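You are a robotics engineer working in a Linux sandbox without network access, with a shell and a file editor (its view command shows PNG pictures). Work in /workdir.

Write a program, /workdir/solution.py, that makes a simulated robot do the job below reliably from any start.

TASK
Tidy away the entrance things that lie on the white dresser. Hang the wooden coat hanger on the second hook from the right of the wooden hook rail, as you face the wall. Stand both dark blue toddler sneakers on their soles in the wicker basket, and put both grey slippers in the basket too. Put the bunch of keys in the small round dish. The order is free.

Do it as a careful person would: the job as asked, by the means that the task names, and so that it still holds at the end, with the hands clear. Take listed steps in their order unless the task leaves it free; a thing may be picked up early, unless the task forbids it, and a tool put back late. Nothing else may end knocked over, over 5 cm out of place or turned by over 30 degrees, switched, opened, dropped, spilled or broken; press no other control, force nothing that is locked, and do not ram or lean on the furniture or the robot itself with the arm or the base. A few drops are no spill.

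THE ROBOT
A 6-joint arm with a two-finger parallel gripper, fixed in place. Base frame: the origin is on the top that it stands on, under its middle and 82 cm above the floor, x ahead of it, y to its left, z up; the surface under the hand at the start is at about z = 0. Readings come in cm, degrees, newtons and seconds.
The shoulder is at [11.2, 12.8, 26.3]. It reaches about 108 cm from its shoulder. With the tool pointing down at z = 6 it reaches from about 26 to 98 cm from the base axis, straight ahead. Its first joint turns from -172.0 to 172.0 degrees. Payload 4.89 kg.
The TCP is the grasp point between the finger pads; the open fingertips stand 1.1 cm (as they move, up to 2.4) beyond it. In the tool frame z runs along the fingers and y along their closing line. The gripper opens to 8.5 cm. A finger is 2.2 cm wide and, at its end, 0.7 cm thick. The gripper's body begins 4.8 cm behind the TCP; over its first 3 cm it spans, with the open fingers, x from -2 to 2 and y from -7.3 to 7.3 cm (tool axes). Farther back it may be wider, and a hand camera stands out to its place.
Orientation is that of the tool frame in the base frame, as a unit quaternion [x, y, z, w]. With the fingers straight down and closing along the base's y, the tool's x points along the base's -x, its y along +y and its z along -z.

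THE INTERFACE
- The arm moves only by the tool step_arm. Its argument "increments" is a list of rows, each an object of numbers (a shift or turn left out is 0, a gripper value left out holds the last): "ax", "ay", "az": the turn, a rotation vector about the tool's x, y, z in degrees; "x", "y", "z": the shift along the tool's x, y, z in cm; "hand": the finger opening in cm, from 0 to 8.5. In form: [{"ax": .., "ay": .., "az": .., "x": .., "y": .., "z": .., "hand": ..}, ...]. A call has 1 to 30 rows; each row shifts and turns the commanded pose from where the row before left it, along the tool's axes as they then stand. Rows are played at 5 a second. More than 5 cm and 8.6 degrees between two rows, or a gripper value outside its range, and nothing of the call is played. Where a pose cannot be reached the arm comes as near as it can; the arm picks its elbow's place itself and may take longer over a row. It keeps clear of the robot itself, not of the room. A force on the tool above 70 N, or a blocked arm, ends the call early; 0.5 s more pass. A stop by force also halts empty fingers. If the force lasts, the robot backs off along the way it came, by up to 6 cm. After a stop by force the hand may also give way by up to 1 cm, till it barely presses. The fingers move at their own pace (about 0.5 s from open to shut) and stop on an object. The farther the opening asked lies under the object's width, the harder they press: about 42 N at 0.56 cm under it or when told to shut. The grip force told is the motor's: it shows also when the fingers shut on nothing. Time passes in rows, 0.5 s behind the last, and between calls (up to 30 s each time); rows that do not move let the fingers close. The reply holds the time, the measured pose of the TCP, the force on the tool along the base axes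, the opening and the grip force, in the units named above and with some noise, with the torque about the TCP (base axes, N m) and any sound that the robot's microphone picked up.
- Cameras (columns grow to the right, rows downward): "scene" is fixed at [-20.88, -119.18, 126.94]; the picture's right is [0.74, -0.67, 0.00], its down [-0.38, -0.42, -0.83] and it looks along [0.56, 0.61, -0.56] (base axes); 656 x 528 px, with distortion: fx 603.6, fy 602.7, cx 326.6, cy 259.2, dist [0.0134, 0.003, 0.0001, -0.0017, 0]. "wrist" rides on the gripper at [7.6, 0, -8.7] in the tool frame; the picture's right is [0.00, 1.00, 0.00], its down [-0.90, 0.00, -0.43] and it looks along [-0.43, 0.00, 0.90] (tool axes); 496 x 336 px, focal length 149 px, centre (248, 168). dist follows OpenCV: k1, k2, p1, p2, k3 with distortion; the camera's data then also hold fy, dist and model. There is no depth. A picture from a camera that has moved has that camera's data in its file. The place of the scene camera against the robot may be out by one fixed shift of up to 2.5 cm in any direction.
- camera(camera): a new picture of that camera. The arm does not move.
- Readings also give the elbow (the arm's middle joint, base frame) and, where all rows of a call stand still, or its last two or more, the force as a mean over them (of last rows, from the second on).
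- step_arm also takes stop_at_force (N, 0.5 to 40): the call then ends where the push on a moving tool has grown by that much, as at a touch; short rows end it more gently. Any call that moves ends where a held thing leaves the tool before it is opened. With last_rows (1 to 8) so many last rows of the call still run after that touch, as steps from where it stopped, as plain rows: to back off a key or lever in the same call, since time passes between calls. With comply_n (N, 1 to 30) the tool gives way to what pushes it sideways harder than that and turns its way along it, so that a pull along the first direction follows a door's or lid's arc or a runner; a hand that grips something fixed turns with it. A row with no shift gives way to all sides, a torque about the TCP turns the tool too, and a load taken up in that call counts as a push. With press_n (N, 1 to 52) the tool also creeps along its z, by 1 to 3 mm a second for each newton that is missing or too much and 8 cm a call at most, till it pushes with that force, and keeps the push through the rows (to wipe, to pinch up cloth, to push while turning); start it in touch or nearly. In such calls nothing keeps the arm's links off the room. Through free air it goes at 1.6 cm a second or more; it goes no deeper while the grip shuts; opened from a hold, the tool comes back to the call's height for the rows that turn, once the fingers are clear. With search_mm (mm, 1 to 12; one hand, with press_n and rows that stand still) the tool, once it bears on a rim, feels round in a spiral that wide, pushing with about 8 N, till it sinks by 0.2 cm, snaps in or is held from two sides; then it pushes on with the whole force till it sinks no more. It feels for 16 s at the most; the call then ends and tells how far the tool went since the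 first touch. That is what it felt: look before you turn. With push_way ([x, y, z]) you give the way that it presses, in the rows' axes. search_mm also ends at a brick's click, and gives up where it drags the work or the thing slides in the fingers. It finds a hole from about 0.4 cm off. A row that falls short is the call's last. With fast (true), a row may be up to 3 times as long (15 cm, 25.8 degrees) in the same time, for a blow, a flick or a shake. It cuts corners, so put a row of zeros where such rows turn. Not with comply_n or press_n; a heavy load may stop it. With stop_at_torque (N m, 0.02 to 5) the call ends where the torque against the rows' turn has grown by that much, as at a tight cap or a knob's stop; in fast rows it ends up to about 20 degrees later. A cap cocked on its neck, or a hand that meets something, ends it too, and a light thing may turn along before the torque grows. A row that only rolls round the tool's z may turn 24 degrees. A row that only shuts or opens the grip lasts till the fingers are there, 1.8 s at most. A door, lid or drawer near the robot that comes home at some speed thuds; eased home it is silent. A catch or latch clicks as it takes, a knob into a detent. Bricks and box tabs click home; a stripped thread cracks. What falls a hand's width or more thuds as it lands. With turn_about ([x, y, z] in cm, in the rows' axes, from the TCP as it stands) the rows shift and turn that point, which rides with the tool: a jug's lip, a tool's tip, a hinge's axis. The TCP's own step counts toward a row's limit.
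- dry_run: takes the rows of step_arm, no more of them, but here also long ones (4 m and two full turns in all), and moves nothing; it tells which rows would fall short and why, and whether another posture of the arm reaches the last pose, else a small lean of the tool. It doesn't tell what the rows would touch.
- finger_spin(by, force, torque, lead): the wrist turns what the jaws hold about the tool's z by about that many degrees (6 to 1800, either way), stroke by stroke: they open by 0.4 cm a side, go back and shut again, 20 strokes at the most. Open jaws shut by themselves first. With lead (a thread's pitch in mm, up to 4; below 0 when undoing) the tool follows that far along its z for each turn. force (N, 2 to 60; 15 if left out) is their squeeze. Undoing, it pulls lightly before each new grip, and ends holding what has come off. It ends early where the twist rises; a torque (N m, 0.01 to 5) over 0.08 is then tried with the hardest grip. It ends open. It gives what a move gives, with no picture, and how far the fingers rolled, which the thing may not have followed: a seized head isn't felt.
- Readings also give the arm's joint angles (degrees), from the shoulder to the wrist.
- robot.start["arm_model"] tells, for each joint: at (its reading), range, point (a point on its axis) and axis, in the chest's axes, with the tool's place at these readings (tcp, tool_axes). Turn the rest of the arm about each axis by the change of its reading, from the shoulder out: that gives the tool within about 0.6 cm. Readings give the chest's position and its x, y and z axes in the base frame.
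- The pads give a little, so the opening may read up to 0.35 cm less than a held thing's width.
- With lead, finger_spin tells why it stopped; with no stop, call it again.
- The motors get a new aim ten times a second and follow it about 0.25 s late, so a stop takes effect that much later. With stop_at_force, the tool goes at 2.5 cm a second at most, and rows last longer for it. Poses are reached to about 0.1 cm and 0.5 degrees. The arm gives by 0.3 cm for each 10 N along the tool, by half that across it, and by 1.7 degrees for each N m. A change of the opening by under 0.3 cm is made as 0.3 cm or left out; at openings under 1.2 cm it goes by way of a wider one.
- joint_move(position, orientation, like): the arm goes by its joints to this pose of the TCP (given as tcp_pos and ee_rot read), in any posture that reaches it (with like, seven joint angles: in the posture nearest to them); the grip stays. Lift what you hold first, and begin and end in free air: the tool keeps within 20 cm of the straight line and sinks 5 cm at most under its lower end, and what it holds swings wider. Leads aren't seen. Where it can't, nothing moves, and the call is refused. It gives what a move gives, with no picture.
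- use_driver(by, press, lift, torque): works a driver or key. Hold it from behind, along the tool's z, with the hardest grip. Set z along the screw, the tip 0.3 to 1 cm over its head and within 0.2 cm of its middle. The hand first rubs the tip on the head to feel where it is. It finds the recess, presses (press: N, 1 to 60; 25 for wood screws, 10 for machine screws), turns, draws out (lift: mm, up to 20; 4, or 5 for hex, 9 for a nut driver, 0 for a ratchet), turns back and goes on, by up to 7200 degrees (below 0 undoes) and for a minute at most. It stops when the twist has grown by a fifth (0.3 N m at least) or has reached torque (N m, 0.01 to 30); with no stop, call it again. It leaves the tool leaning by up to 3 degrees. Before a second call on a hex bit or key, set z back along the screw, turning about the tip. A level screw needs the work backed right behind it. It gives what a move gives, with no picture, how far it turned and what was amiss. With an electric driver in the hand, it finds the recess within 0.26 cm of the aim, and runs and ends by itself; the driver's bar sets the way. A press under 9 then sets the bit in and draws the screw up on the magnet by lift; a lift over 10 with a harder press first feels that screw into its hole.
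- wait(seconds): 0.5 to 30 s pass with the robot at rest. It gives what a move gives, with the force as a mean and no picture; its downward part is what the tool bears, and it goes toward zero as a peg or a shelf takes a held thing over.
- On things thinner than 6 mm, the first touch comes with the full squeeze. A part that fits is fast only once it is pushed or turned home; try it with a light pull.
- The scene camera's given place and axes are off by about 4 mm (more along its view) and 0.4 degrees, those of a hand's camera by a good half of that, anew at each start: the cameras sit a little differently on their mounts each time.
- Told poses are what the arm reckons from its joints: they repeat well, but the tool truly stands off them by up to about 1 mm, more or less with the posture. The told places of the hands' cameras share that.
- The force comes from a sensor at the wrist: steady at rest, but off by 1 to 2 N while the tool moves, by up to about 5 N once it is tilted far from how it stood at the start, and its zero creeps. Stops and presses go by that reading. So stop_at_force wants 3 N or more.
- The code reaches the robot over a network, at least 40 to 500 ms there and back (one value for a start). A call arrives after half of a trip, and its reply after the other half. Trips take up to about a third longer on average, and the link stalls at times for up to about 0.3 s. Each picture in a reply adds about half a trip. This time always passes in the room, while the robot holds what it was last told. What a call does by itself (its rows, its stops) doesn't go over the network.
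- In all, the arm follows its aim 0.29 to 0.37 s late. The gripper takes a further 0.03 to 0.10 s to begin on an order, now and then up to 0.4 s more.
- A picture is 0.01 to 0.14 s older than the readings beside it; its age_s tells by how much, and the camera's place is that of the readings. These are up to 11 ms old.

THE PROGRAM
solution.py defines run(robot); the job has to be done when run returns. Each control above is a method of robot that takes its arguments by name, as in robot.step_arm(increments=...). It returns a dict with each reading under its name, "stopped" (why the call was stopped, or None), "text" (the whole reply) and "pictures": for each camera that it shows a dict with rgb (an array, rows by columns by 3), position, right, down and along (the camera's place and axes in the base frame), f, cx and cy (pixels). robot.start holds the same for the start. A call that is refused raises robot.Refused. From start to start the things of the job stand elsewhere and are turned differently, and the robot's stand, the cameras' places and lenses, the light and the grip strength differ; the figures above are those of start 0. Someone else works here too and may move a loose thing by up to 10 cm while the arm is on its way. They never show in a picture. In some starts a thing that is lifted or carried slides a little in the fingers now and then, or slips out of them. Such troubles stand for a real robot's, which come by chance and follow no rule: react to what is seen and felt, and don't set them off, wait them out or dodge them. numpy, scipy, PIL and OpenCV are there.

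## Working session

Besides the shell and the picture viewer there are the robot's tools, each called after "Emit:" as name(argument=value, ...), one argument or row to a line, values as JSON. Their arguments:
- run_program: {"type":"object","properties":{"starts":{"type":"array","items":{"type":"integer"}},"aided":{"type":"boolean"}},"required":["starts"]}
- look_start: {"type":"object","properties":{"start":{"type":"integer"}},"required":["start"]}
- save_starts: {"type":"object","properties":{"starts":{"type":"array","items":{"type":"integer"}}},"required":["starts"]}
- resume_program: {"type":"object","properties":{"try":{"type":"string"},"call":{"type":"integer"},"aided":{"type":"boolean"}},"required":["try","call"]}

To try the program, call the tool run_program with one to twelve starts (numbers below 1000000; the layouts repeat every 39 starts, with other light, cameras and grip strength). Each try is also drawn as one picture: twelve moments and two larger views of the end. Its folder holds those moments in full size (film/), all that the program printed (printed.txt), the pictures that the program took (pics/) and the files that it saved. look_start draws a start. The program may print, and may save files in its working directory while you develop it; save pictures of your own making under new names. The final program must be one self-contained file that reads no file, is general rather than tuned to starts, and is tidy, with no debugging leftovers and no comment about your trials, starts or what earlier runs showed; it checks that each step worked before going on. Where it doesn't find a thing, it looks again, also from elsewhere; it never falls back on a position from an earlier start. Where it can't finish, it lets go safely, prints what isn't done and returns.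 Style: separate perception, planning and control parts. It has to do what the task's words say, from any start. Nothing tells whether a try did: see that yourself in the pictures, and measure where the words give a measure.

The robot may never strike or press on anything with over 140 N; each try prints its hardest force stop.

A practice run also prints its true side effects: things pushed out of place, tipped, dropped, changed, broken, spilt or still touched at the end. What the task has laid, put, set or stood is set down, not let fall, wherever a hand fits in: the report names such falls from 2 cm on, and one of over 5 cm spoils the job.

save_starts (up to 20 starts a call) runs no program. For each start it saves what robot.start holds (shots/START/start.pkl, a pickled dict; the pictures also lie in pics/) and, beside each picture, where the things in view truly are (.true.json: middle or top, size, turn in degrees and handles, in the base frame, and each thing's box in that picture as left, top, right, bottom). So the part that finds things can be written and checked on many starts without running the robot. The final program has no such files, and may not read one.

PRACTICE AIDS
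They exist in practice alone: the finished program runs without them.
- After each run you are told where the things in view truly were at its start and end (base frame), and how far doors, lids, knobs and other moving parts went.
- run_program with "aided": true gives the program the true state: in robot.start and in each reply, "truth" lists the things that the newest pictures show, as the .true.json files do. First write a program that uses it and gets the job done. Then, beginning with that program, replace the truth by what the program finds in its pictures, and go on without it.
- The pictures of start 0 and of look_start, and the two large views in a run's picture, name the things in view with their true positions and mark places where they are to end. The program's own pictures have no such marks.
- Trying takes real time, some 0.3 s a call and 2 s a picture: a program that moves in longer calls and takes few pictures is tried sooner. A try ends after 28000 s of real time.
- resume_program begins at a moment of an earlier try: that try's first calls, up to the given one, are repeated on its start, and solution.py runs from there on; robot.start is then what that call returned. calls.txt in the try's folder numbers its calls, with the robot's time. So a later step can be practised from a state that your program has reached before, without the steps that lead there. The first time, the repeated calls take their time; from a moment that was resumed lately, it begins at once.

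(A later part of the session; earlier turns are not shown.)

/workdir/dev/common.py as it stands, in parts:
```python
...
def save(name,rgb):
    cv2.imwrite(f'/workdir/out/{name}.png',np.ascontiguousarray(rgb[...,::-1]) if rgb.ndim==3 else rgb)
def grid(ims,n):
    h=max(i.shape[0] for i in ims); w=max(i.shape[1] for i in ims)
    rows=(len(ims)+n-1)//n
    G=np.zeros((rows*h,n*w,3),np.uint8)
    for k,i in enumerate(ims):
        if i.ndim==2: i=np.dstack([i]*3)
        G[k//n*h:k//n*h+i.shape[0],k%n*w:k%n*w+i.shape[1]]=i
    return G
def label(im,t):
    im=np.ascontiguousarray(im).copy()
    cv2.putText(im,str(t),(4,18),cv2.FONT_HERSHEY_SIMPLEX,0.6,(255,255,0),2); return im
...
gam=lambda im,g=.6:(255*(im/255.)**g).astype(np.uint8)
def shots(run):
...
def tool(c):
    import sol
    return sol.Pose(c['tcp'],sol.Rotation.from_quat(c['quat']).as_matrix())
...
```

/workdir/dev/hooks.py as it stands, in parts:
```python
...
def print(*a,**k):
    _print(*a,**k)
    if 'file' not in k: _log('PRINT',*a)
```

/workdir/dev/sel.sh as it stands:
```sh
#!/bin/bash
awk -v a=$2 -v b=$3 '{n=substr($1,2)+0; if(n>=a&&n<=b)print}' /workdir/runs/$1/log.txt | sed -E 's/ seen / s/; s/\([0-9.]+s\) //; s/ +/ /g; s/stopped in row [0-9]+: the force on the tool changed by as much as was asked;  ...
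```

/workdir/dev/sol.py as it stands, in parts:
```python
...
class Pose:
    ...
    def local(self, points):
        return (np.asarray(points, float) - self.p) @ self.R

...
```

```bash
cd /workdir/dev; python3 summ.py 017_start5 017_start6 017_start7 017_start8 017_start9 017_start10 | cut -c1-2200
```

```text
start5 [28]STOP  the held thing left the  straight<move<withdraw<lift[ 55.4 -55.5  12.2] [0.8 0.  0.2] [-59  44   0  77 122  90  17]; [28]Trouble: the slipper slipped out of the fingers.; [66]STOP  the held thing left the  along<travel<stow_shoe<work_on[59.8  0.6 19.8] [ 0.6 -0.4  0.7] [-18  21   0 100 103  82 115]; [66]Trouble: the slipper slipped out of the fingers.; [153]STOP  the held thing left the  aight<move<set_down<put_keys_in_dish[ 80.4 -66.5  11.6] [ 0.7  0.9 -0.1] [-50  76   0  25 124  87 172]; [153]Trouble: the keys slipped out of the fingers.
start6 [55] heard: thud along<travel<look<look_into_basket; [122]STOP  the force on the tool ch straight<move<hang_hanger<work_on[47.7 49.2 56.9] [ 1.8  0.8 -2.8] [  20    5    0  113  196   41 -132]; [122]Trouble: the hanger's loop met the hook too early.; [131]STOP  the force on the tool ch straight<move<put_back<recover[89.1 45.9  3.5] [0.4 0.2 1.2] [ 20  72   0  43 135  86 171]; [156]STOP  the force on the tool ch straight<move<hang_hanger<work_on[47.5 48.8 59.2] [-2.   2.  -2.7] [  19    1    0  108  174   37 -144]; [156]Trouble: the hanger's loop met the hook too early.; [165]STOP  the force on the tool ch straight<move<put_back<recover[89.2 45.1  3.1] [-0.1  0.4  0.1] [ 19  72   0  43 135  85 168]; [191]STOP  the force on the tool ch straight<move<hang_hanger<work_on[47.5 48.5 58.9] [ 0.3  1.8 -2. ] [  19    2    0  110  183   37 -140]; [191]Trouble: the hanger's loop met the hook too early.; [199]STOP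  the force on the tool ch straight<move<put_back<recover[89.  44.   3.2] [ 0.4  0.6 -1.3] [ 18  71   0  46 136  84 165]; [225]STOP  the force on the tool ch straight<move<hang_hanger<work_on[48.2 49.1 57.5] [ 2.6  1.  -3.4] [  19    5    0  110  188   36 -135]; [225]Trouble: the hanger's loop met the hook too early.; [227]STOP  the held thing left the  straight<move<withdraw<travel[47.2 47.7 60.1] [ 0.3  2.4 -1.3] [  17    1    0  110  180   34 -140]; [273] plan_shoe_grasp None (1.4s) reach_for<pick<stow_shoe<work_on; [273]Trouble: no way to take the slipper.; [281] plan_shoe_grasp None (1.4s) reach_for<pick<stow_shoe<work_on; [281]Trouble: no way to take the slipper.; [290] plan_shoe_grasp None (1.3s) reach_for<pick<stow_shoe<work_on; [290]Trouble: no way to take the slipper.; [304]Not done: hanger, slipper.
start7 [109]STOP  the held thing left the  straight<move<withdraw<lift[90.1 48.2 15.4] [-0.5 -0.4  0.5] [ 21  73   0  21 109  87 170]; [109] heard: thud straight<move<withdraw<lift; [109]Trouble: the hanger slipped out of the fingers.; [136]STOP  the force on the tool ch straight<move<hang_hanger<work_on[61.5 54.7 53.9] [-0.9  4.1 -0.3] [  19   30    0   86  202   32 -128]
start8 [42]Trouble: something is in the way of the slipper.; [47]STOP  the force on the tool ch straight<move<put_back<recover[87.1 13.3  6.5] [ 0.  -0.1 -1.2] [  0  58   0  59 117  90 167]; [87]Trouble: something is in the way of the slipper.; [89]STOP  the held thing left the  along<travel<put_back<recover[67.7 18.2 18. ] [-0.6 -0.9 -0.5] [  3  30   0  90 115  87 -76]; [98] plan_shoe_grasp None (1.4s) reach_for<pick<stow_shoe<work_on; [98]Trouble: no way to take the slipper.; [103] plan_shoe_grasp None (1.4s) reach_for<pick<stow_shoe<work_on; [103]Trouble: no way to take the slipper.; [108] plan_shoe_grasp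 None (1.3s) reach_for<pick<stow_shoe<work_on; [108]Trouble: no way to take the slipper.; [162]STOP  the held thing left the  along<travel<hang_hanger<work_on[90.9 44.2 17.2] [ 0.4 -0.9 -1.1] [ 19  69   0  26 109  87 169]; [162]Trouble: the hanger slipped out of the fingers.; [234]Trouble: the dish did not stay in place.; [237]STOP  the force on the tool ch straight<move<put_back<recover[88.2 29.9  1.8] [-0.2 -0.5  0.2] [ 11  70   0  42 112  90  -6]; [264]STOP  the held thing left the  long<travel<put_keys_in_dish<work_on[91.9 26.3 12.7] [-0.8 -1.4 -1.1] [  8  64   0  39 108  89  26]; [264] heard: thud along<travel<put_keys_in_dish<work_on; [264]Trouble: the keys slipped out of the fingers.; [289]STOP  the held thing left the  long<travel<put_keys_in_dish<work_on[106.    8.   19.6] [ 0.7 -0.4  0.1] [ -4  69   0  30 129  85 142]; [289] heard: thud along<travel<put_keys_in_dish<work_on; [289]Trouble: the keys slipped out of the fingers.; [302]Not done: slipper.
start9 [121]Trouble: the hanger sits too crookedly in the fingers.; [125]STOP  the force on the tool ch straight<move<put_back<recover[ 99.4 -27.3   3.4] [0.7 1.1 1.8] [-26  77   0  32 129  85 167]
start10 [43]STOP  the force on the tool ch straight<move<pick<stow_shoe[ 47.3 -46.1   4.5] [ 0.4 -0.7  0.5] [-61  38   0 104 142  90 112]; [43]Trouble: the fingers did not get round the slipper.; [102]Trouble: the sneaker was not found.; [129]Trouble: the sneaker was not found.; [156]Trouble: the sneaker was not found.; [183]Trouble: the sneaker was not found.; [210]Trouble: the sneaker was not found.; [237]Trouble: the sneaker was not found.; [264]Trouble: the sneaker was not found.; [306]STOP  the force on the tool ch straight<move<hang_hanger<work_on[83.2 -4.5 54.5] [0.8 2.6 0.4] [ -19   31    0   94  227   71 -114]; [357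] plan_shoe_grasp None (1.4s) reach_for<pick<stow_shoe<work_on; [357]Trouble: no way to take the slipper.; [363] plan_shoe_grasp None (1.3s) reach_for<pick<stow_shoe<work_on; [363]Trouble: no way to take the slipper.; [376]Not done: sneaker, slipper.
```

```bash
cd /workdir/dev; ./sel.sh 017_start5 135 170 . '^$' 190; sed -n 135,160p ../runs/017_start5/calls.txt | cut -c1-200
```

```text
[136] refine dish 0.61 s1.0 at [ 81.7 -67.6 0. ] yaw -45 tilt 0 | err [ 0. -0.4 -0. ] 0 ttilt None bs<follow<find<put_keys_in_dish
[136] search dish 0.59 s1.0 at [ 81.7 -67.5 0. ] yaw -14 tilt 0 | err [ 0. -0.3 -0. ] 0 ttilt None; 0.31@90,-75; 0.30@58,-47; 0.30@75,-48 bs<follow<find<put_keys_in_dish
[136] plan_keys_pinch [ 65. -37.6 1.1] q [-44 49 88 137 90 -71] tilt 0 open 8.5 plan_keys_grasp<reach_for<pick_keys<put_keys_in_dish
[138] refine keys 0.70 s1.0 at [ 64.5 -37.5 0. ] yaw 118 tilt 0 | err [-0.1 -0.1 0. ] 3 ttilt 0 bs<follow<reach_for<pick_keys
[138] search keys 0.70 s1.0 at [ 64.5 -37.5 0. ] yaw 118 tilt 0 | err [-0.1 -0.1 0. ] 3 ttilt 0 bs<follow<reach_for<pick_keys
[140] refine keys 0.70 s1.0 at [ 64.6 -37.5 0. ] yaw 117 tilt 0 | err [-0. -0.1 0. ] 2 ttilt 0 confirm<reach_for<pick_keys<put_keys_in_dish
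[142] refine keys 0.69 s1.0 at [ 64.5 -37.5 0. ] yaw 117 tilt 0 | err [-0.1 -0.1 0. ] 2 ttilt 0 confirm<pick_keys<put_keys_in_dish
[143] STOP touch straight<pinch_flat<pick_keys<put_keys_in_dish [ 64.5 -37.6 1.2] [-0.6 1. 2.1] [-44 49 0 89 138 90 -71]
[149] plan_keys_drop [ 81.2 -67.2 3.9] q [-50 86 15 125 87 172] tilt 24 put_keys_in_dish
[152] refine dish 0.51 s0.6 at [ 81.7 -67.6 0. ] yaw -47 tilt 0 | err [ 0. -0.4 -0. ] 0 ttilt None bs<follow<put_keys_in_dish
[152] search dish 0.49 s0.6 at [ 81.8 -67.6 0. ] yaw -5 tilt 0 | err [ 0.1 -0.4 -0. ] 0 ttilt None; 0.33@72,-77; 0.32@89,-75 bs<follow<put_keys_in_dish
[153] STOP stopped in row 4: the held thing left the tool; the commanded pose is now the measured one straight<move<set_down<put_keys_in_dish [ 80.4 -66.5 11.6] [ 0.7 0.9 -0.1] [-50 76 0 25 
[153] PRINT Trouble: the keys slipped out of the fingers.
[157] refine dish 0.51 s1.0 at [ 81.9 -67.5 0. ] yaw -55 tilt 0 | err [ 0.2 -0.4 -0. ] 0 ttilt None bs<follow<check_keys
[157] search dish 0.51 s1.0 at [ 81.9 -67.5 0. ] yaw -10 tilt 0 | err [ 0.2 -0.4 -0. ] 0 ttilt None; 0.30@71,-68; 0.28@79,-78 bs<follow<check_keys
[157] search keys 0.53 s1.0 at [ 82.4 -68.1 1. ] yaw -137 tilt 0 | err [ 0.2 -0.4 -0. ] 1 ttilt 7 keys_are_in_dish<check_keys
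[159] refine dish 0.49 s1.0 at [ 81.9 -67.6 0. ] yaw -43 tilt 0 | err [ 0.2 -0.5 -0. ] 0 ttilt None bs<follow<check_keys<inspect
[159] search dish 0.49 s1.0 at [ 81.9 -67.6 0. ] yaw -4 tilt 0 | err [ 0.2 -0.5 -0. ] 0 ttilt None; 0.30@71,-65; 0.28@73,-73 bs<follow<check_keys<inspect
[159] search keys 0.54 s1.0 at [ 82.4 -68.1 1. ] yaw -137 tilt 0 | err [ 0.2 -0.4 -0.1] 1 ttilt 7 keys_are_in_dish<check_keys<inspect<tidy
[161] refine hanger 0.74 s1.0 at [85.9 2. 55.4] yaw -44 tilt 85 | err [0.9 0.5 0.2] -0 ttilt 90 find_hanging<check_hanger<inspect<tidy
[161] refine hanger 0.74 s1.0 at [84.8 1.1 55.5] yaw 135 tilt 95 | err [0.8 0.6 0.2] 179 ttilt 90 find_hanging<check_hanger<inspect<tidy
[163] refine basket 0.67 s0.8 at [68.7 -5.2 0. ] yaw -45 tilt 0 | err [ 0.1 -0.3 -0. ] 0 ttilt None follow_basket<look_into_basket<check_shoe<inspect
[163] refine sneaker 0.44 s1.0 at [70.7 -9.1 0.8] yaw -141 tilt 0 | err [ 0.1 -0.8 -0. ] -4 ttilt 0 bs<follow<check_shoe<inspect
[163] search sneaker 0.53 s1.0 at [66. -2.8 0. ] yaw 49 tilt 0 | err [ 0.2 -0.3 -0.8] 3 ttilt 0; 0.48@71,-9 bs<follow<check_shoe<inspect
[163] search sneaker 0.52 s1.0 at [65.9 -2.9 0.8] yaw 47 tilt 0 | err [ 0.1 -0.4 -0. ] 1 ttilt 0; 0.43@71,-9 bs<follow<check_shoe<inspect
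[163] refine sneaker 0.53 s1.0 at [71.2 -8.9 0.7] yaw -140 tilt 7 | err [ 0.2 -0.4 -0.2] -3 ttilt 0 follow<check_shoe<inspect<tidy
[165] refine basket 0.67 s0.8 at [68.7 -5.2 0. ] yaw -45 tilt 0 | err [ 0.1 -0.3 -0. ] 0 ttilt None follow_basket<look_into_basket<check_shoe<inspect
[165] refine sneaker 0.47 s1.0 at [65.9 -3. 1.1] yaw 48 tilt 1 | err [ 0.1 -0.5 0.3] 2 ttilt 0 bs<follow<check_shoe<inspect
[165] search sneaker 0.51 s1.0 at [66. -2.8 0. ] yaw 49 tilt 0 | err [ 0.2 -0.3 -0.8] 3 ttilt 0; 0.41@72,-11 bs<follow<check_shoe<inspect
[165] search sneaker 0.49 s1.0 at [65.9 -2.9 0.8] yaw 48 tilt 0 | err [ 0.1 -0.4 -0. ] 2 ttilt 0; 0.42@71,-9 bs<follow<check_shoe<inspect
[165] refine sneaker 0.53 s1.0 at [66. -2.9 0.7] yaw 49 tilt 3 | err [ 0.3 -0.6 -0.1] 3 ttilt 0 follow<check_shoe<inspect<tidy
[167] refine basket 0.67 s0.8 at [68.7 -5.2 0. ] yaw -45 tilt 0 | err [ 0.1 -0.3 -0. ] 0 ttilt None follow_basket<look_into_basket<check_shoe<inspect
[167] refine slipper 0.52 s1.0 at [60.2 1.6 0.8] yaw 55 tilt 0 | err [ 0.3 -0.2 -0.1] -1 ttilt 0 bs<follow<check_shoe<inspect
[167] search slipper 0.54 s1.0 at [60. 2. 0.] yaw 54 tilt 0 | err [ 0.1 0.2 -0.9] -2 ttilt 0 bs<follow<check_shoe<inspect
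[167] search slipper 0.54 s1.0 at [ 76.7 -13.1 0.8] yaw 45 tilt 0 | err [ 0.5 -0.1 -0. ] 0 ttilt 0; 0.51@60,2 bs<follow<check_shoe<inspect
[167] refine slipper 0.55 s1.0 at [60.2 1.6 0.8] yaw 55 tilt 4 | err [ 0.3 -0.1 -0.1] -1 ttilt 0 follow<check_shoe<inspect<tidy
[169] refine basket 0.66 s0.8 at [68.7 -5.2 0. ] yaw -45 tilt 0 | err [ 0.1 -0.3 -0. ] 0 ttilt None follow_basket<look_into_basket<check_shoe<inspect
[169] refine slipper 0.60 s1.0 at [ 76.6 -14. 1.1] yaw 47 tilt 15 | err [ 0.1 -0.5 0.3] 2 ttilt 0 bs<follow<check_shoe<inspect
[169] search slipper 0.54 s1.0 at [ 76.8 -13.5 0. ] yaw 45 tilt 0 | err [ 0.6 -0.5 -0.8] -0 ttilt 0 bs<follow<check_shoe<inspect
[169] search slipper 0.53 s1.0 at [ 76.7 -13.2 0.8] yaw 46 tilt 0 | err [ 0.5 -0.2 -0. ] 1 ttilt 0; 0.53@60,2 bs<follow<check_shoe<inspect
[169] refine slipper 0.59 s1.0 at [ 76.6 -14. 1.1] yaw 46 tilt 14 | err [ 0.1 -0.5 0.2] 1 ttilt 0 follow<check_shoe<inspect<tidy
[169] PRINT Everything is tidied away.
135 295.3 s step_arm
136 295.5 s camera
137 298.8 s step_arm
138 298.9 s camera
139 301.6 s step_arm
140 301.8 s camera
141 304.3 s step_arm
142 304.5 s camera
143 306.6 s step_arm
144 307.8 s step_arm
145 309.0 s step_arm
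146 310.2 s step_arm
147 311.3 s step_arm
148 312.7 s step_arm
149 315.1 s step_arm
150 319.8 s step_arm
151 324.2 s step_arm
152 324.4 s camera
153 326.9 s step_arm
154 328.7 s step_arm
155 330.3 s wait
156 332.3 s step_arm
157 332.4 s camera
158 333.9 s step_arm
159 334.1 s camera
160 339.1 s step_arm
```

```bash
cd /workdir/dev; ./sel.sh 017_start5 55 76 . '^$' 170; echo; ./sel.sh 017_start6 42 62 . 'search' 170
```

```text
[55] refine slipper 0.53 s1.0 at [ 80.7 -33.3 0. ] yaw -40 tilt 0 | err [ 0.5 -0.4 -0.1] 2 ttilt 0 bs<follow<reach_for<pick
[55] search slipper 0.53 s1.0 at [ 80.5 -33.5 0. ] yaw -44 tilt 0 | err [ 0.3 -0.6 -0.1] -2 ttilt 0; 0.26@80,-23 bs<follow<reach_for<pick
[57] refine slipper 0.48 s1.0 at [ 80.7 -33.3 0. ] yaw -38 tilt 0 | err [ 0.5 -0.4 -0.1] 4 ttilt 0 confirm<reach_for<pick<stow_shoe
[59] refine slipper 0.40 s1.0 at [ 80.8 -33.3 0. ] yaw -40 tilt 0 | err [ 0.6 -0.4 -0.1] 2 ttilt 0 confirm<pick<stow_shoe
[64] refine slipper 0.39 s1.0 at [ 80.4 -33.4 12.9] yaw -40 tilt 1 | err [ 0.2 -0.2 -0.2] -1 ttilt 7 refine_held<see_load<pick<stow_shoe
[64] plan_shoe_drop [59.7 0.5 4.8] q [-18 35 106 123 81 114] tilt 20 plan_shoe_in_basket<plan<stow_shoe
[66] STOP stopped in row 20: the held thing left the tool; the commanded pose is now the measured on along<travel<stow_shoe
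[66] PRINT Trouble: the slipper slipped out of the fingers.
[69] refine basket 0.70 s0.8 at [68.7 -5.3 0. ] yaw -45 tilt 0 | err [ 0.1 -0.4 -0. ] 0 ttilt None follow_basket<look_into_basket<check_shoe
[69] refine slipper 0.18 s1.0 at [60.6 -0.9 -0. ] yaw -41 tilt 0 | err [ 0.7 -2.7 -0.9] -97 ttilt 0 bs<follow<check_shoe
[69] search slipper 0.61 s1.0 at [59.8 1.6 0. ] yaw 55 tilt 0 | err [-0.1 -0.2 -0.9] -1 ttilt 0 bs<follow<check_shoe
[69] search slipper 0.63 s1.0 at [60.2 1.5 0.8] yaw 55 tilt 0 | err [ 0.3 -0.3 -0.1] -1 ttilt 0; 0.56@77,-13 bs<follow<check_shoe
[69] refine slipper 0.65 s1.0 at [60. 1.5 0.8] yaw 55 tilt 6 | err [ 0.3 -0.3 -0.1] -1 ttilt 0 follow<check_shoe
[69] plan_shoe_grasp [ 27.8 -26.7 4. ] q [-74 19 149 168 90 118] tilt 0 open 7.2 reach_for<pick<stow_shoe
[71] refine sneaker 0.61 s1.0 at [ 30.1 -27.4 0. ] yaw -14 tilt 0 | err [ 0.4 -0.7 -0. ] -0 ttilt 0 bs<follow<reach_for<pick
[71] search sneaker 0.60 s1.0 at [ 30. -27.4 0. ] yaw -14 tilt 0 | err [ 0.3 -0.7 -0. ] -0 ttilt 0 bs<follow<reach_for<pick
[73] refine sneaker 0.60 s1.0 at [ 29.9 -27.2 0. ] yaw -12 tilt 0 | err [ 0.2 -0.5 0. ] 2 ttilt 0 confirm<reach_for<pick<stow_shoe
[75] refine sneaker 0.53 s1.0 at [ 29.7 -27.1 0. ] yaw -14 tilt 0 | err [-0. -0.4 0. ] -0 ttilt 0 confirm<pick<stow_shoe

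[42] refine slipper 0.50 s1.0 at [69.4 17.6 0. ] yaw -138 tilt 0 | err [-0.2 -0.2 -0.1] -1 ttilt 0 confirm<reach_for<pick<stow_shoe
[44] refine slipper 0.43 s1.0 at [69.6 17.6 0. ] yaw -136 tilt 0 | err [-0. -0.2 -0.1] 1 ttilt 0 confirm<pick<stow_shoe
[47] refine slipper 0.55 s0.9 at [69.7 17.4 15.4] yaw -137 tilt 1 | err [ 0.5 -0.8 -0.1] 0 ttilt 2 refine_held<see_load<pick<stow_shoe
[47] plan_shoe_drop [36.7 42.8 4.7] q [ 34 33 110 127 79 -56] tilt 20 plan_shoe_in_basket<plan<stow_shoe
[49] refine slipper 0.43 s0.9 at [35.4 40.1 17.1] yaw -90 tilt 21 | err [ 0.7 -0.4 -0.1] 1 ttilt 21 refine_held<see_load<stow_shoe
[49] refine basket 0.57 s0.4 at [46.9 40.9 0. ] yaw -0 tilt 0 | err [-0.1 0.9 -0. ] -0 ttilt None confirm_basket<stow_shoe
[49] plan_shoe_drop [36.7 43. 4.3] q [ 34 34 110 127 79 -56] tilt 20 plan_shoe_in_basket<plan<stow_shoe
[52] STOP touch straight<move<set_down<stow_shoe [36.7 42.9 4.2] [-0.4 1.3 0.3] [ 34 34 0 110 128 79 -57]
[55] heard: thud along<travel<look<look_into_basket
[56] refine basket 0.67 s0.8 at [47.1 39.9 0. ] yaw 1 tilt 0 | err [ 0.1 -0.1 -0. ] 1 ttilt None follow_basket<look_into_basket<check_shoe
[56] refine slipper 0.18 s1.0 at [36.7 41.1 1.6] yaw -88 tilt 21 | err [ 1.5 -0.4 0.5] 6 ttilt 86 bs<follow<check_shoe
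[56] refine slipper 0.23 s1.0 at [37.6 41.9 3.2] yaw -92 tilt 84 | err [-0.6 0.4 0.3] 2 ttilt 86 follow<check_shoe
[56] plan_shoe_grasp [40.8 -1.9 4. ] q [ -26 19 149 168 90 -154] tilt 0 open 7.2 reach_for<pick<stow_shoe
[59] refine sneaker 0.54 s1.0 at [42.4 -4.5 0. ] yaw -51 tilt 0 | err [ 0.2 -0.5 -0. ] 3 ttilt 0 bs<follow<reach_for<pick
[61] refine sneaker 0.52 s1.0 at [42.2 -4.3 0. ] yaw -54 tilt 0 | err [ 0. -0.3 -0. ] -0 ttilt 0 confirm<reach_for<pick<stow_shoe
```

```bash
cd /workdir/dev; cat sheet.py common.py; ls ../runs/017_start5 ../runs/017_start5/pics | head -30; cat ../runs/017_start5/printed.txt
```

```text
import sys
from common import *
S=shots(sys.argv[1])
sel=sys.argv[2] if len(sys.argv)>2 else ':'
S=[c for c in S if c['cam']=='wrist']
if ',' in sel or sel.isdigit(): S=[c for c in S if c['call'] in eval('['+sel+']')]
elif '-' in sel and ':' not in sel: a,b=map(int,sel.split('-')); S=[c for c in S if a<=c['call']<=b]
else: S=eval('S['+sel+']')
k=float(sys.argv[3]) if len(sys.argv)>3 else 1
ims=[label(cv2.resize(gam(c['rgb'],.8),None,fx=k,fy=k,interpolation=cv2.INTER_AREA),c['tag'][:int(40*k)]) for c in S]
save('a',grid(ims,min(len(ims),int(4.01/k))))
import pickle, json, numpy as np, cv2
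def load(s):
    d=pickle.load(open(f'/workdir/shots/{s}/start.pkl','rb'))
    t=json.load(open(f'/workdir/shots/{s}/pics/000_scene.true.json'))['things']
    return d,{x['name']:x for x in t}
def save(name,rgb):
    cv2.imwrite(f'/workdir/out/{name}.png',np.ascontiguousarray(rgb[...,::-1]) if rgb.ndim==3 else rgb)
def grid(ims,n):
    h=max(i.shape[0] for i in ims); w=max(i.shape[1] for i in ims)
    rows=(len(ims)+n-1)//n
    G=np.zeros((rows*h,n*w,3),np.uint8)
    for k,i in enumerate(ims):
        if i.ndim==2: i=np.dstack([i]*3)
        G[k//n*h:k//n*h+i.shape[0],k%n*w:k%n*w+i.shape[1]]=i
    return G
def label(im,t):
    im=np.ascontiguousarray(im).copy()
    cv2.putText(im,str(t),(4,18),cv2.FONT_HERSHEY_SIMPLEX,0.6,(255,255,0),2); return im
def proj(c,P):
    P=np.asarray(P,float)-c['position']; z=P@c['along']; x=P@c['right']/z; y=P@c['down']/z
    if 'dist' in c:
        k1,k2,p1,p2,k3=c['dist']; r=x*x+y*y; g=1+k1*r+k2*r*r+k3*r**3
        x,y=x*g+2*p1*x*y+p2*(r+2*x*x),y*g+p1*(r+2*y*y)+2*p2*x*y
    return np.stack([c['cx']+c['f']*x,c['cy']+c.get('fy',c['f'])*y],-1),z
def ray(c,u,v):
    d=np.array(c['along'])+np.array(c['right'])*(u-c['cx'])/c['f']+np.array(c['down'])*(v-c['cy'])/c['f']; return d/np.linalg.norm(d)
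def tri(obs):
    A=np.zeros((3,3)); b=np.zeros(3)
    for c,u,v in obs:
        d=ray(c,u,v); M=np.eye(3)-np.outer(d,d); A+=M; b+=M@c['position']
    p=np.linalg.solve(A,b); return p,[round(float(np.linalg.norm(np.cross(p-c['position'],ray(c,u,v)))),2) for c,u,v in obs]
def ortho(c,o,a,b,ar,br,res,ticks=None):
    A,B=np.meshgrid(np.arange(ar[0],ar[1],res),np.arange(br[1],br[0],-res))
    uv,z=proj(c,o+A[...,None]*a+B[...,None]*b); uv[z<=0]=-99
    im=cv2.remap(c['rgb'],(uv[...,0]-.5).astype(np.float32),(uv[...,1]-.5).astype(np.float32),cv2.INTER_CUBIC)
    if ticks:
        ov=im.copy()
        for t in np.arange(np.ceil(ar[0]/ticks)*ticks,ar[1],ticks):
            x=int(round((t-ar[0])/res)); cv2.line(ov,(x,0),(x,im.shape[0]),(0,255,255),1); cv2.putText(im,'%g'%t,(x+2,12),0,.4,(255,255,0),1)
        for t in np.arange(np.ceil(br[0]/ticks)*ticks,br[1],ticks):
            y=int(round((br[1]-t)/res)); cv2.line(ov,(0,y),(im.shape[1],y),(0,255,255),1); cv2.putText(im,'%g'%t,(2,y-2),0,.4,(255,255,0),1)
        im=cv2.addWeighted(im,.8,ov,.2,0)
    return im
import glob
def pics(run,cam='wrist'):
    out=[]
    for f in sorted(glob.glob(f'/workdir/runs/{run}/pics/*_{cam}.json')):
        c={k:(np.array(v) if isinstance(v,list) else v) for k,v in json.load(open(f)).items()}
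        c['rgb']=cv2.imread(f[:-5]+'.png')[...,::-1].copy(); c['file']=f; out.append(c)
    return out
gam=lambda im,g=.6:(255*(im/255.)**g).astype(np.uint8)
def shots(run):
    S=pickle.load(open(f'/workdir/runs/{run}/shots.pkl','rb'))
    for c in S:
        if c['rgb'].ndim!=3: c['rgb']=cv2.imdecode(c['rgb'],1)
        c['T']={x['name']:x for x in c['truth'] or []}
    import sol
    cam=lambda c: sol.Pose(c['position'],np.c_[c['right'],c['down'],c['along']])
    W=[c for c in S if c['cam']=='wrist']; rel=cam(W[0]).inverse()@tool(W[0])
    for c in W:
        if c['tcp'] is None:
            t=cam(c)@rel; c['tcp']=t.p; c['quat']=sol.Rotation.from_matrix(t.R).as_quat(); g=c['tag']
            c['width']=(7.2 if ('kids' in g or 'todd' in g) and g.split()[1] in('hover','low','down') else 4.2 if g.split()[1] in('shut','lift','over','set','done') else 8.5)
    return S
RUNS=['007_start0','007_start1','007_start3','008_start2','008_start7','008_start17','008_start19','008_start26','008_start34']
def tp(T,n):
    import sol
    x=T[n]; p=x.get('centre',x.get('top'))
    if n=='fourth hook rail hook': return sol.Pose.flat(p[0],p[1],x['yaw'])@sol.Pose((-13.93,5.5,0))
    return sol.Pose.flat(p[0],p[1],x['yaw'],x['foot_top_z'][0] if 'foot_top_z' in x else 0)
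def tool(c):
    import sol
    return sol.Pose(c['tcp'],sol.Rotation.from_quat(c['quat']).as_matrix())
def view(c):
    import sol
    if 'V' not in c:
        t=tool(c); q=sol.joints_for(t,10)
        c['V']=sol.View(c,sol.robot_balls(q,t,c['width']))
    return c['V']
def overlay(c,items,k=4,pad=14,box=None,g=.8):
    import sol
    V=view(c); pts=[]
    for kind,pose,col in items:
        for p in sol.probes_of(kind,V,pose):
            if p.outward is not None: pts+=[(uv,col) for uv in V.project(pose.world(p.points[p.weights>0]))]
    a=np.array([p for p,_ in pts])
    if box is None: lo=np.clip(a.min(0)-pad,0,(480,320)).astype(int); hi=np.clip(a.max(0)+pad,lo+10,(496,336)).astype(int)
    else: lo,hi=np.array(box[:2]),np.array(box[2:])
    if k>20: k=k/max(hi-lo)
    im=gam(c['rgb'],g).copy(); im[V.free==0,0]=np.maximum(im[V.free==0,0],70)
    im=cv2.resize(im[lo[1]:hi[1],lo[0]:hi[0]],None,fx=k,fy=k,interpolation=cv2.INTER_CUBIC)
    for p,col in pts: cv2.circle(im,tuple(((p+.5-lo)*k*16).astype(int).tolist()),22,col,-1,cv2.LINE_AA,4)
    return im
../runs/017_start5:
calls.txt
clutter20.npy
film
film.png
log.txt
pics
printed.txt
shots.pkl
solution.py

../runs/017_start5/pics:
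000_scene.json
000_scene.png
000_wrist.json
000_wrist.png
002_wrist.json
002_wrist.png
005_wrist.json
005_wrist.png
007_wrist.json
007_wrist.png
010_wrist.json
010_wrist.png
013_wrist.json
013_wrist.png
015_wrist.json
015_wrist.png
018_wrist.json
018_wrist.png
Trouble: the slipper slipped out of the fingers.
Trouble: the slipper slipped out of the fingers.
Trouble: the keys slipped out of the fingers.
Everything is tidied away.
```

```bash
cd /workdir/dev; ./sel.sh 017_start8 200 302 'keys|dish|STOP|PRINT' 'search keys.*follow' 175
```

```text
[200] refine keys 0.59 s0.7 at [96.5 32.6 0. ] yaw 136 tilt 0 | err [0. 0.1 0. ] 1 ttilt 0 confirm<reach_for<pick_keys<put_keys_in_dish
[202] refine keys 0.62 s0.5 at [96.5 32.6 0. ] yaw 135 tilt 0 | err [0. 0.1 0. ] 0 ttilt 0 confirm<pick_keys<put_keys_in_dish
[203] STOP touch straight<move<slide_keys<pick_keys [97. 32. 3.4] [-0.2 -0.3 0.4] [ 11 79 0 26 120 88 173]
[208] refine keys 0.55 s0.9 at [87.3 29.2 0. ] yaw 138 tilt 0 | err [0.1 0.1 0. ] 3 ttilt 0 bs<follow<slide_keys<pick_keys
[208] plan_keys_pinch [88.2 29.8 1.1] q [ 11 71 41 112 90 -6] tilt 0 open 8.5 plan_keys_grasp<reach_for<pick_keys<put_keys_in_dish
[210] refine keys 0.55 s1.0 at [87.2 29.3 0. ] yaw 137 tilt 0 | err [-0. 0.2 0. ] 2 ttilt 0 bs<follow<reach_for<pick_keys
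[212] refine keys 0.55 s1.0 at [87.2 29.3 0. ] yaw 137 tilt 0 | err [-0. 0.2 0. ] 2 ttilt 0 confirm<reach_for<pick_keys<put_keys_in_dish
[214] refine keys 0.52 s1.0 at [87.2 29.4 0. ] yaw 138 tilt 0 | err [0. 0.3 0. ] 3 ttilt 0 confirm<pick_keys<put_keys_in_dish
[215] STOP touch straight<pinch_flat<pick_keys<put_keys_in_dish [88.2 30. 1.2] [-0.3 -0.8 -0.5] [ 11 71 0 41 112 90 -5]
[222] plan_keys_drop [109. 3.7 4.3] q [ -7 87 18 137 85 173] tilt 33 put_keys_in_dish
[224] refine dish 0.38 s0.4 at [110.7 4.1 0. ] yaw -0 tilt 0 | err [ 0.1 0.1 -0. ] 0 ttilt None bs<follow<put_keys_in_dish
[224] search dish 0.36 s0.7 at [101. 5.5 0. ] yaw 1 tilt 0 | err [-9.6 1.5 -0. ] 0 ttilt None; 0.31@118,-4; 0.31@115,14 bs<follow<put_keys_in_dish
[226] refine dish 0.56 s1.0 at [110.8 4. 0. ] yaw -0 tilt 0 | err [ 0.2 0. -0. ] 0 ttilt None bs<follow<find<put_keys_in_dish
[226] search dish 0.55 s1.0 at [110.8 4. 0. ] yaw -8 tilt 0 | err [0.2 0. 0. ] 0 ttilt None; 0.33@100,5; 0.33@108,-4 bs<follow<find<put_keys_in_dish
[226] plan_keys_drop [109.1 3.6 4.3] q [ -7 87 16 136 85 173] tilt 33 put_keys_in_dish
[228] refine dish 0.38 s0.4 at [110.7 4.1 0. ] yaw -1 tilt 0 | err [ 0.1 0.1 -0. ] 0 ttilt None bs<follow<put_keys_in_dish
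[228] search dish 0.37 s0.7 at [101.3 1. 0. ] yaw -9 tilt 0 | err [-9.3 -3. -0. ] 0 ttilt None; 0.33@116,14; 0.32@118,-4 bs<follow<put_keys_in_dish
[230] refine dish 0.55 s1.0 at [110.7 4. 0. ] yaw -10 tilt 0 | err [ 0.1 0. -0. ] 0 ttilt None bs<follow<find<put_keys_in_dish
[230] search dish 0.55 s1.0 at [110.7 4. 0. ] yaw -10 tilt 0 | err [ 0.1 0. -0. ] 0 ttilt None; 0.31@100,4; 0.31@117,-4 bs<follow<find<put_keys_in_dish
[230] plan_keys_drop [109.1 3.5 4.3] q [ -7 87 17 136 85 173] tilt 33 put_keys_in_dish
[232] refine dish 0.38 s0.4 at [110.7 4.1 0. ] yaw -6 tilt 0 | err [ 0.1 0.1 -0. ] 0 ttilt None bs<follow<put_keys_in_dish
[232] search dish 0.36 s0.7 at [101.3 1. 0. ] yaw -6 tilt 0 | err [-9.3 -3. 0. ] 0 ttilt None; 0.33@115,14; 0.32@118,-4; 0.30@120,9 bs<follow<put_keys_in_dish
[234] refine dish 0.55 s1.0 at [110.7 4.1 0. ] yaw -13 tilt 0 | err [ 0.1 0.1 -0. ] 0 ttilt None bs<follow<find<put_keys_in_dish
[234] search dish 0.55 s1.0 at [110.7 4.1 0. ] yaw -13 tilt 0 | err [ 0.1 0.1 -0. ] 0 ttilt None; 0.32@108,-4; 0.31@117,-4; 0.30@108,14 bs<follow<find<put_keys_in_dish
[234] PRINT Trouble: the dish did not stay in place.
[237] STOP touch straight<move<put_back<recover [88.2 29.9 1.8] [-0.2 -0.5 0.2] [ 11 70 0 42 112 90 -6]
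[243] refine dish 0.61 s1.0 at [110.7 4. 0. ] yaw -13 tilt 0 | err [ 0.1 0. -0. ] 0 ttilt None bs<follow<check_keys
[243] search dish 0.60 s1.0 at [110.7 4.1 0. ] yaw -10 tilt 0 | err [ 0.1 0.1 -0. ] 0 ttilt None; 0.33@104,-4; 0.32@112,-4 bs<follow<check_keys
[243] search keys 0.21 s1.0 at [108.4 1.6 1. ] yaw 38 tilt 0 | err [ 21.5 -27.6 1. ] -94 ttilt 0; 0.21@107,6 keys_are_in_dish<check_keys
[243] search keys 0.21 s1.0 at [108.4 1.6 1. ] yaw 38 tilt 0 | err [ 21.5 -27.6 1. ] -94 ttilt 0; 0.21@107,6 keys_are_in_dish<check_keys
[245] refine dish 0.62 s1.0 at [110.6 4.1 0. ] yaw -11 tilt 0 | err [ 0. 0.1 -0. ] 0 ttilt None bs<follow<check_keys
[245] search dish 0.63 s1.0 at [110.7 4.1 0. ] yaw -6 tilt 0 | err [0.1 0.1 0. ] 0 ttilt None; 0.34@104,-4; 0.33@115,14; 0.31@107,14 bs<follow<check_keys
[245] search keys 0.20 s1.0 at [ 1.087e+02 -1.000e-01 1.000e+00] yaw 26 tilt 0 | err [ 21.8 -29.3 1. ] -106 ttilt 0; 0.20@114,1 keys_are_in_dish<check_keys
[245] search keys 0.20 s1.0 at [ 1.087e+02 -1.000e-01 1.000e+00] yaw 26 tilt 0 | err [ 21.8 -29.3 1. ] -106 ttilt 0; 0.20@114,1 keys_are_in_dish<check_keys
[247] refine keys 0.55 s1.0 at [87. 29.2 -0.1] yaw 134 tilt 0 | err [ 0.1 0. -0. ] 2 ttilt 0 bs<follow<find<check_keys
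[249] refine dish 0.56 s1.0 at [110.7 4. 0. ] yaw -8 tilt 0 | err [0.1 0. 0. ] 0 ttilt None bs<follow<find<put_keys_in_dish
[249] search dish 0.56 s1.0 at [110.7 4. 0. ] yaw -8 tilt 0 | err [ 0.1 0. -0. ] 0 ttilt None; 0.32@104,-4 bs<follow<find<put_keys_in_dish
[249] plan_keys_pinch [88. 29.8 1.1] q [ 11 71 42 113 90 -3] tilt 0 open 8.5 plan_keys_grasp<reach_for<pick_keys<put_keys_in_dish
[251] refine keys 0.56 s1.0 at [87. 29.4 -0.1] yaw 134 tilt 0 | err [ 0.1 0.2 -0. ] 2 ttilt 0 bs<follow<reach_for<pick_keys
[253] refine keys 0.55 s1.0 at [87. 29.4 -0.1] yaw 134 tilt 0 | err [ 0.1 0.2 -0. ] 2 ttilt 0 confirm<reach_for<pick_keys<put_keys_in_dish
[255] refine keys 0.52 s1.0 at [87. 29.5 -0.1] yaw 136 tilt 0 | err [ 0.1 0.3 -0. ] 4 ttilt 0 confirm<pick_keys<put_keys_in_dish
[256] STOP touch straight<pinch_flat<pick_keys<put_keys_in_dish [88. 29.9 1.2] [ 0. -0.9 0.4] [ 11 71 0 42 112 90 -3]
[263] plan_keys_drop [109. 3.8 4.1] q [ -6 87 17 137 85 173] tilt 33 put_keys_in_dish
[264] STOP stopped in row 6: the held thing left the tool; the commanded pose is now the measured one along<travel<put_keys_in_dish
[264] heard: thud along<travel<put_keys_in_dish
[264] PRINT Trouble: the keys slipped out of the fingers.
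[267] refine dish 0.60 s1.0 at [110.7 4. 0. ] yaw -11 tilt 0 | err [0.1 0. 0. ] 0 ttilt None bs<follow<check_keys
[267] search dish 0.60 s1.0 at [110.7 4. 0. ] yaw -11 tilt 0 | err [ 0.1 0. -0. ] 0 ttilt None; 0.33@104,-4; 0.32@118,-4 bs<follow<check_keys
[267] search keys 0.21 s1.0 at [108.7 1.3 1. ] yaw 45 tilt 0 | err [ 18.9 -27.8 1. ] -101 ttilt 0; 0.19@111,4 keys_are_in_dish<check_keys
[267] search keys 0.21 s1.0 at [108.7 1.3 1. ] yaw 45 tilt 0 | err [ 18.9 -27.8 1. ] -101 ttilt 0; 0.19@111,4 keys_are_in_dish<check_keys
[269] refine dish 0.63 s1.0 at [110.6 4.1 0. ] yaw -7 tilt 0 | err [ 0. 0.1 -0. ] 0 ttilt None bs<follow<check_keys
[269] search dish 0.63 s1.0 at [110.6 4.1 0. ] yaw -8 tilt 0 | err [ 0. 0.1 -0. ] 0 ttilt None; 0.33@115,14; 0.33@104,-4 bs<follow<check_keys
[269] search keys 0.21 s1.0 at [ 1.079e+02 -1.000e-01 1.000e+00] yaw 26 tilt 0 | err [ 18.1 -29.2 1. ] -120 ttilt 0; 0.20@113,0 keys_are_in_dish<check_keys
[269] search keys 0.21 s1.0 at [ 1.079e+02 -1.000e-01 1.000e+00] yaw 26 tilt 0 | err [ 18.1 -29.2 1. ] -120 ttilt 0; 0.20@113,0 keys_are_in_dish<check_keys
[271] refine keys 0.23 s1.0 at [91.2 27.3 0. ] yaw 134 tilt 0 | err [ 1.4 -1.8 0. ] -12 ttilt 0 bs<follow<find<check_keys
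[273] refine dish 0.56 s1.0 at [110.7 4.1 0. ] yaw -8 tilt 0 | err [ 0.1 0.1 -0. ] 0 ttilt None bs<follow<find<put_keys_in_dish
[273] search dish 0.56 s1.0 at [110.7 4.1 0. ] yaw -8 tilt 0 | err [ 0.1 0.1 -0. ] 0 ttilt None; 0.32@112,-5; 0.32@104,-4; 0.30@108,14 bs<follow<find<put_keys_in_dish
[273] plan_keys_pinch [90. 29.1 1.1] q [ 10 74 35 109 90 -47] tilt 0 open 8.5 plan_keys_grasp<reach_for<pick_keys<put_keys_in_dish
[275] refine keys 0.59 s1.0 at [89.8 29.3 0. ] yaw 147 tilt 0 | err [0. 0.2 0. ] 1 ttilt 0 bs<follow<reach_for<pick_keys
[277] refine keys 0.61 s1.0 at [89.9 29.3 0. ] yaw 148 tilt 0 | err [0.1 0.2 0. ] 2 ttilt 0 confirm<reach_for<pick_keys<put_keys_in_dish
[279] refine keys 0.60 s1.0 at [89.9 29.3 0. ] yaw 148 tilt 0 | err [0.1 0.2 0. ] 2 ttilt 0 confirm<pick_keys<put_keys_in_dish
[280] STOP touch straight<pinch_flat<pick_keys<put_keys_in_dish [89.8 29.3 1.2] [-0.5 -1.9 1.2] [ 11 74 0 36 110 90 -47]
[287] plan_keys_drop [109.8 3.9 4. ] q [ -6 89 15 140 85 173] tilt 36 put_keys_in_dish
[289] STOP stopped in row 12: the held thing left the tool; the commanded pose is now the measured on along<travel<put_keys_in_dish
[289] heard: thud along<travel<put_keys_in_dish
[289] PRINT Trouble: the keys slipped out of the fingers.
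[292] refine dish 0.48 s1.0 at [110.7 4. 0. ] yaw -16 tilt 0 | err [ 0.1 0. -0. ] 0 ttilt None bs<follow<check_keys
[292] search dish 0.48 s1.0 at [110.7 4. 0. ] yaw -1 tilt 0 | err [ 0.1 0. -0. ] 0 ttilt None; 0.33@104,-4; 0.32@118,-4 bs<follow<check_keys
[292] search keys 0.47 s1.0 at [109.4 6.5 1. ] yaw -54 tilt 0 | err [ 0.1 0.1 -0.6] 3 ttilt 19; 0.24@111,3 keys_are_in_dish<check_keys
[294] refine dish 0.49 s1.0 at [110.7 4. 0. ] yaw -14 tilt 0 | err [ 0.1 -0. -0. ] 0 ttilt None bs<follow<check_keys<inspect
[294] search dish 0.49 s1.0 at [110.7 4. 0. ] yaw 1 tilt 0 | err [ 0.1 -0. -0. ] 0 ttilt None; 0.33@104,-4; 0.32@118,-4 bs<follow<check_keys<inspect
[294] search keys 0.48 s1.0 at [109.4 6.5 1. ] yaw -54 tilt 0 | err [ 0.1 0.1 -0.7] 3 ttilt 19 keys_are_in_dish<check_keys<inspect<tidy
[302] PRINT Not done: slipper.
```

```bash
cd /workdir/dev; cat > t21.py <<'EOF'
from common import *
ims=[]
for run,calls in (('017_start5',(152,)),('017_start8',(224,232)),('017_start6',None),('017_start7',None),('017_start9',None)):
    S=[c for c in shots(run) if c['cam']=='wrist' and (c['call'] in calls if calls else c['tag'].split()[1].startswith('put_keys'))][:2]
    for c in S:
        k=c['T'].get('bunch of keys'); t=tool(c)
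        print(run,c['call'],'w',c['width'],k and t.local(k['centre']).round(2),k and (k['tilt'],k['yaw']),'tool tilt',round(180-t.tilt))
        ims.append(label(cv2.resize(gam(c['rgb'],.8)[120:300,150:350],None,fx=2.6,fy=2.6,interpolation=cv2.INTER_CUBIC),run[4:]+' %d'%c['call']))
save('a',grid(ims,3))
EOF
python3 t21.py
```

```text
017_start5 152 w 6.99 [-0.27 -0.03  1.47] (24, -134.0) tool tilt 24
017_start8 224 w 6.92 [ 1.15 -0.31  1.45] (33, -63.0) tool tilt 33
017_start8 232 w 6.88 [ 1.12 -0.28  1.5 ] (30, -63.0) tool tilt 33Traceback (most recent call last):
  File "/workdir/dev/t21.py", line 4, in <module>
    S=[c for c in shots(run) if c['cam']=='wrist' and (c['call'] in calls if calls else c['tag'].split()[1].startswith('put_keys'))][:2]
                                                                                        ~~~~~~~~~~~~~~~~^^^
IndexError: list index out of range
```

View /workdir/out/a.png

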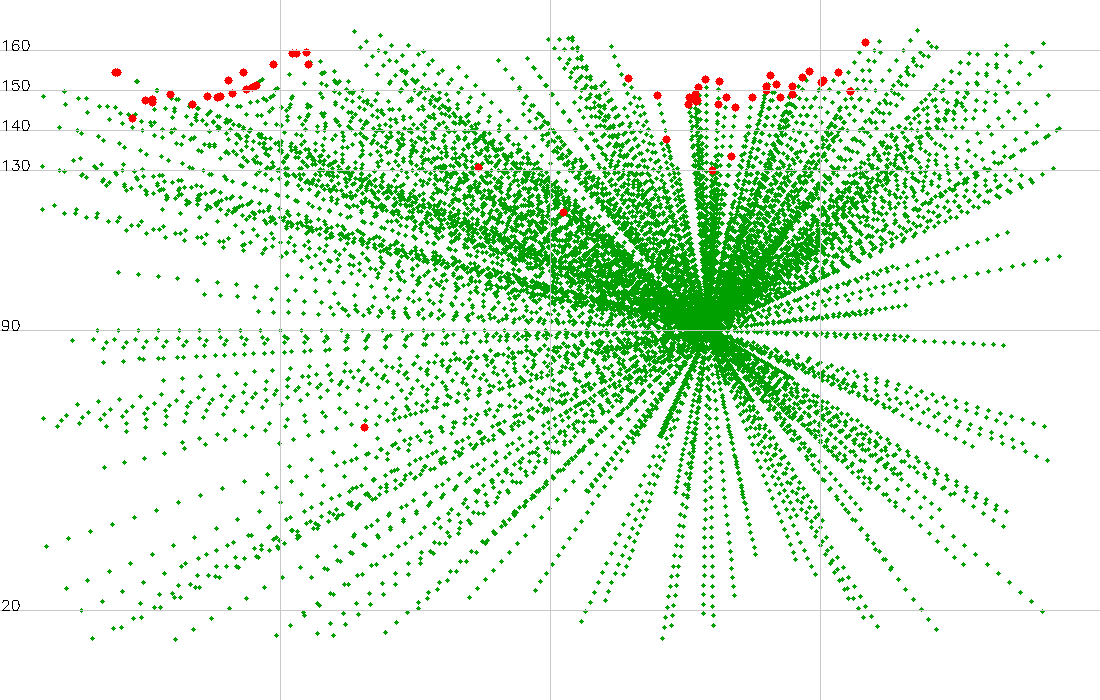

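```bash
cd /workdir/dev; sed -i "s/c\['tag'\].split()\[1\].startswith('put_keys')/' put_keys' in c['tag']/; s/('017_start9',None))/('017_start9',None),('017_start10',None),('013_start1',None),('013_start3',None))/" t21.py; python3 t21.py
```

```text
017_start5 152 w 6.99 [-0.27 -0.03  1.47] (24, -134.0) tool tilt 24
017_start8 224 w 6.92 [ 1.15 -0.31  1.45] (33, -63.0) tool tilt 33
017_start8 232 w 6.88 [ 1.12 -0.28  1.5 ] (30, -63.0) tool tilt 33
017_start6 249 w 7.0 [-0.1   0.08  1.48] (6, -93.0) tool tilt 6
017_start7 161 w 7.01 [0.28 0.01 1.4 ] (8, -93.0) tool tilt 12
017_start9 213 w 6.89 [ 1.14 -0.35  1.29] (0, -111.0) tool tilt 0
017_start10 332 w 6.85 [ 1.04 -0.23  1.66] (3, -114.0) tool tilt 0
013_start1 175 w 7.0 [0.15 0.11 1.38] (33, -134.0) tool tilt 33
013_start3 142 w 6.99 [ 0.56 -0.07  1.47] (9, -135.0) tool tilt 9
```

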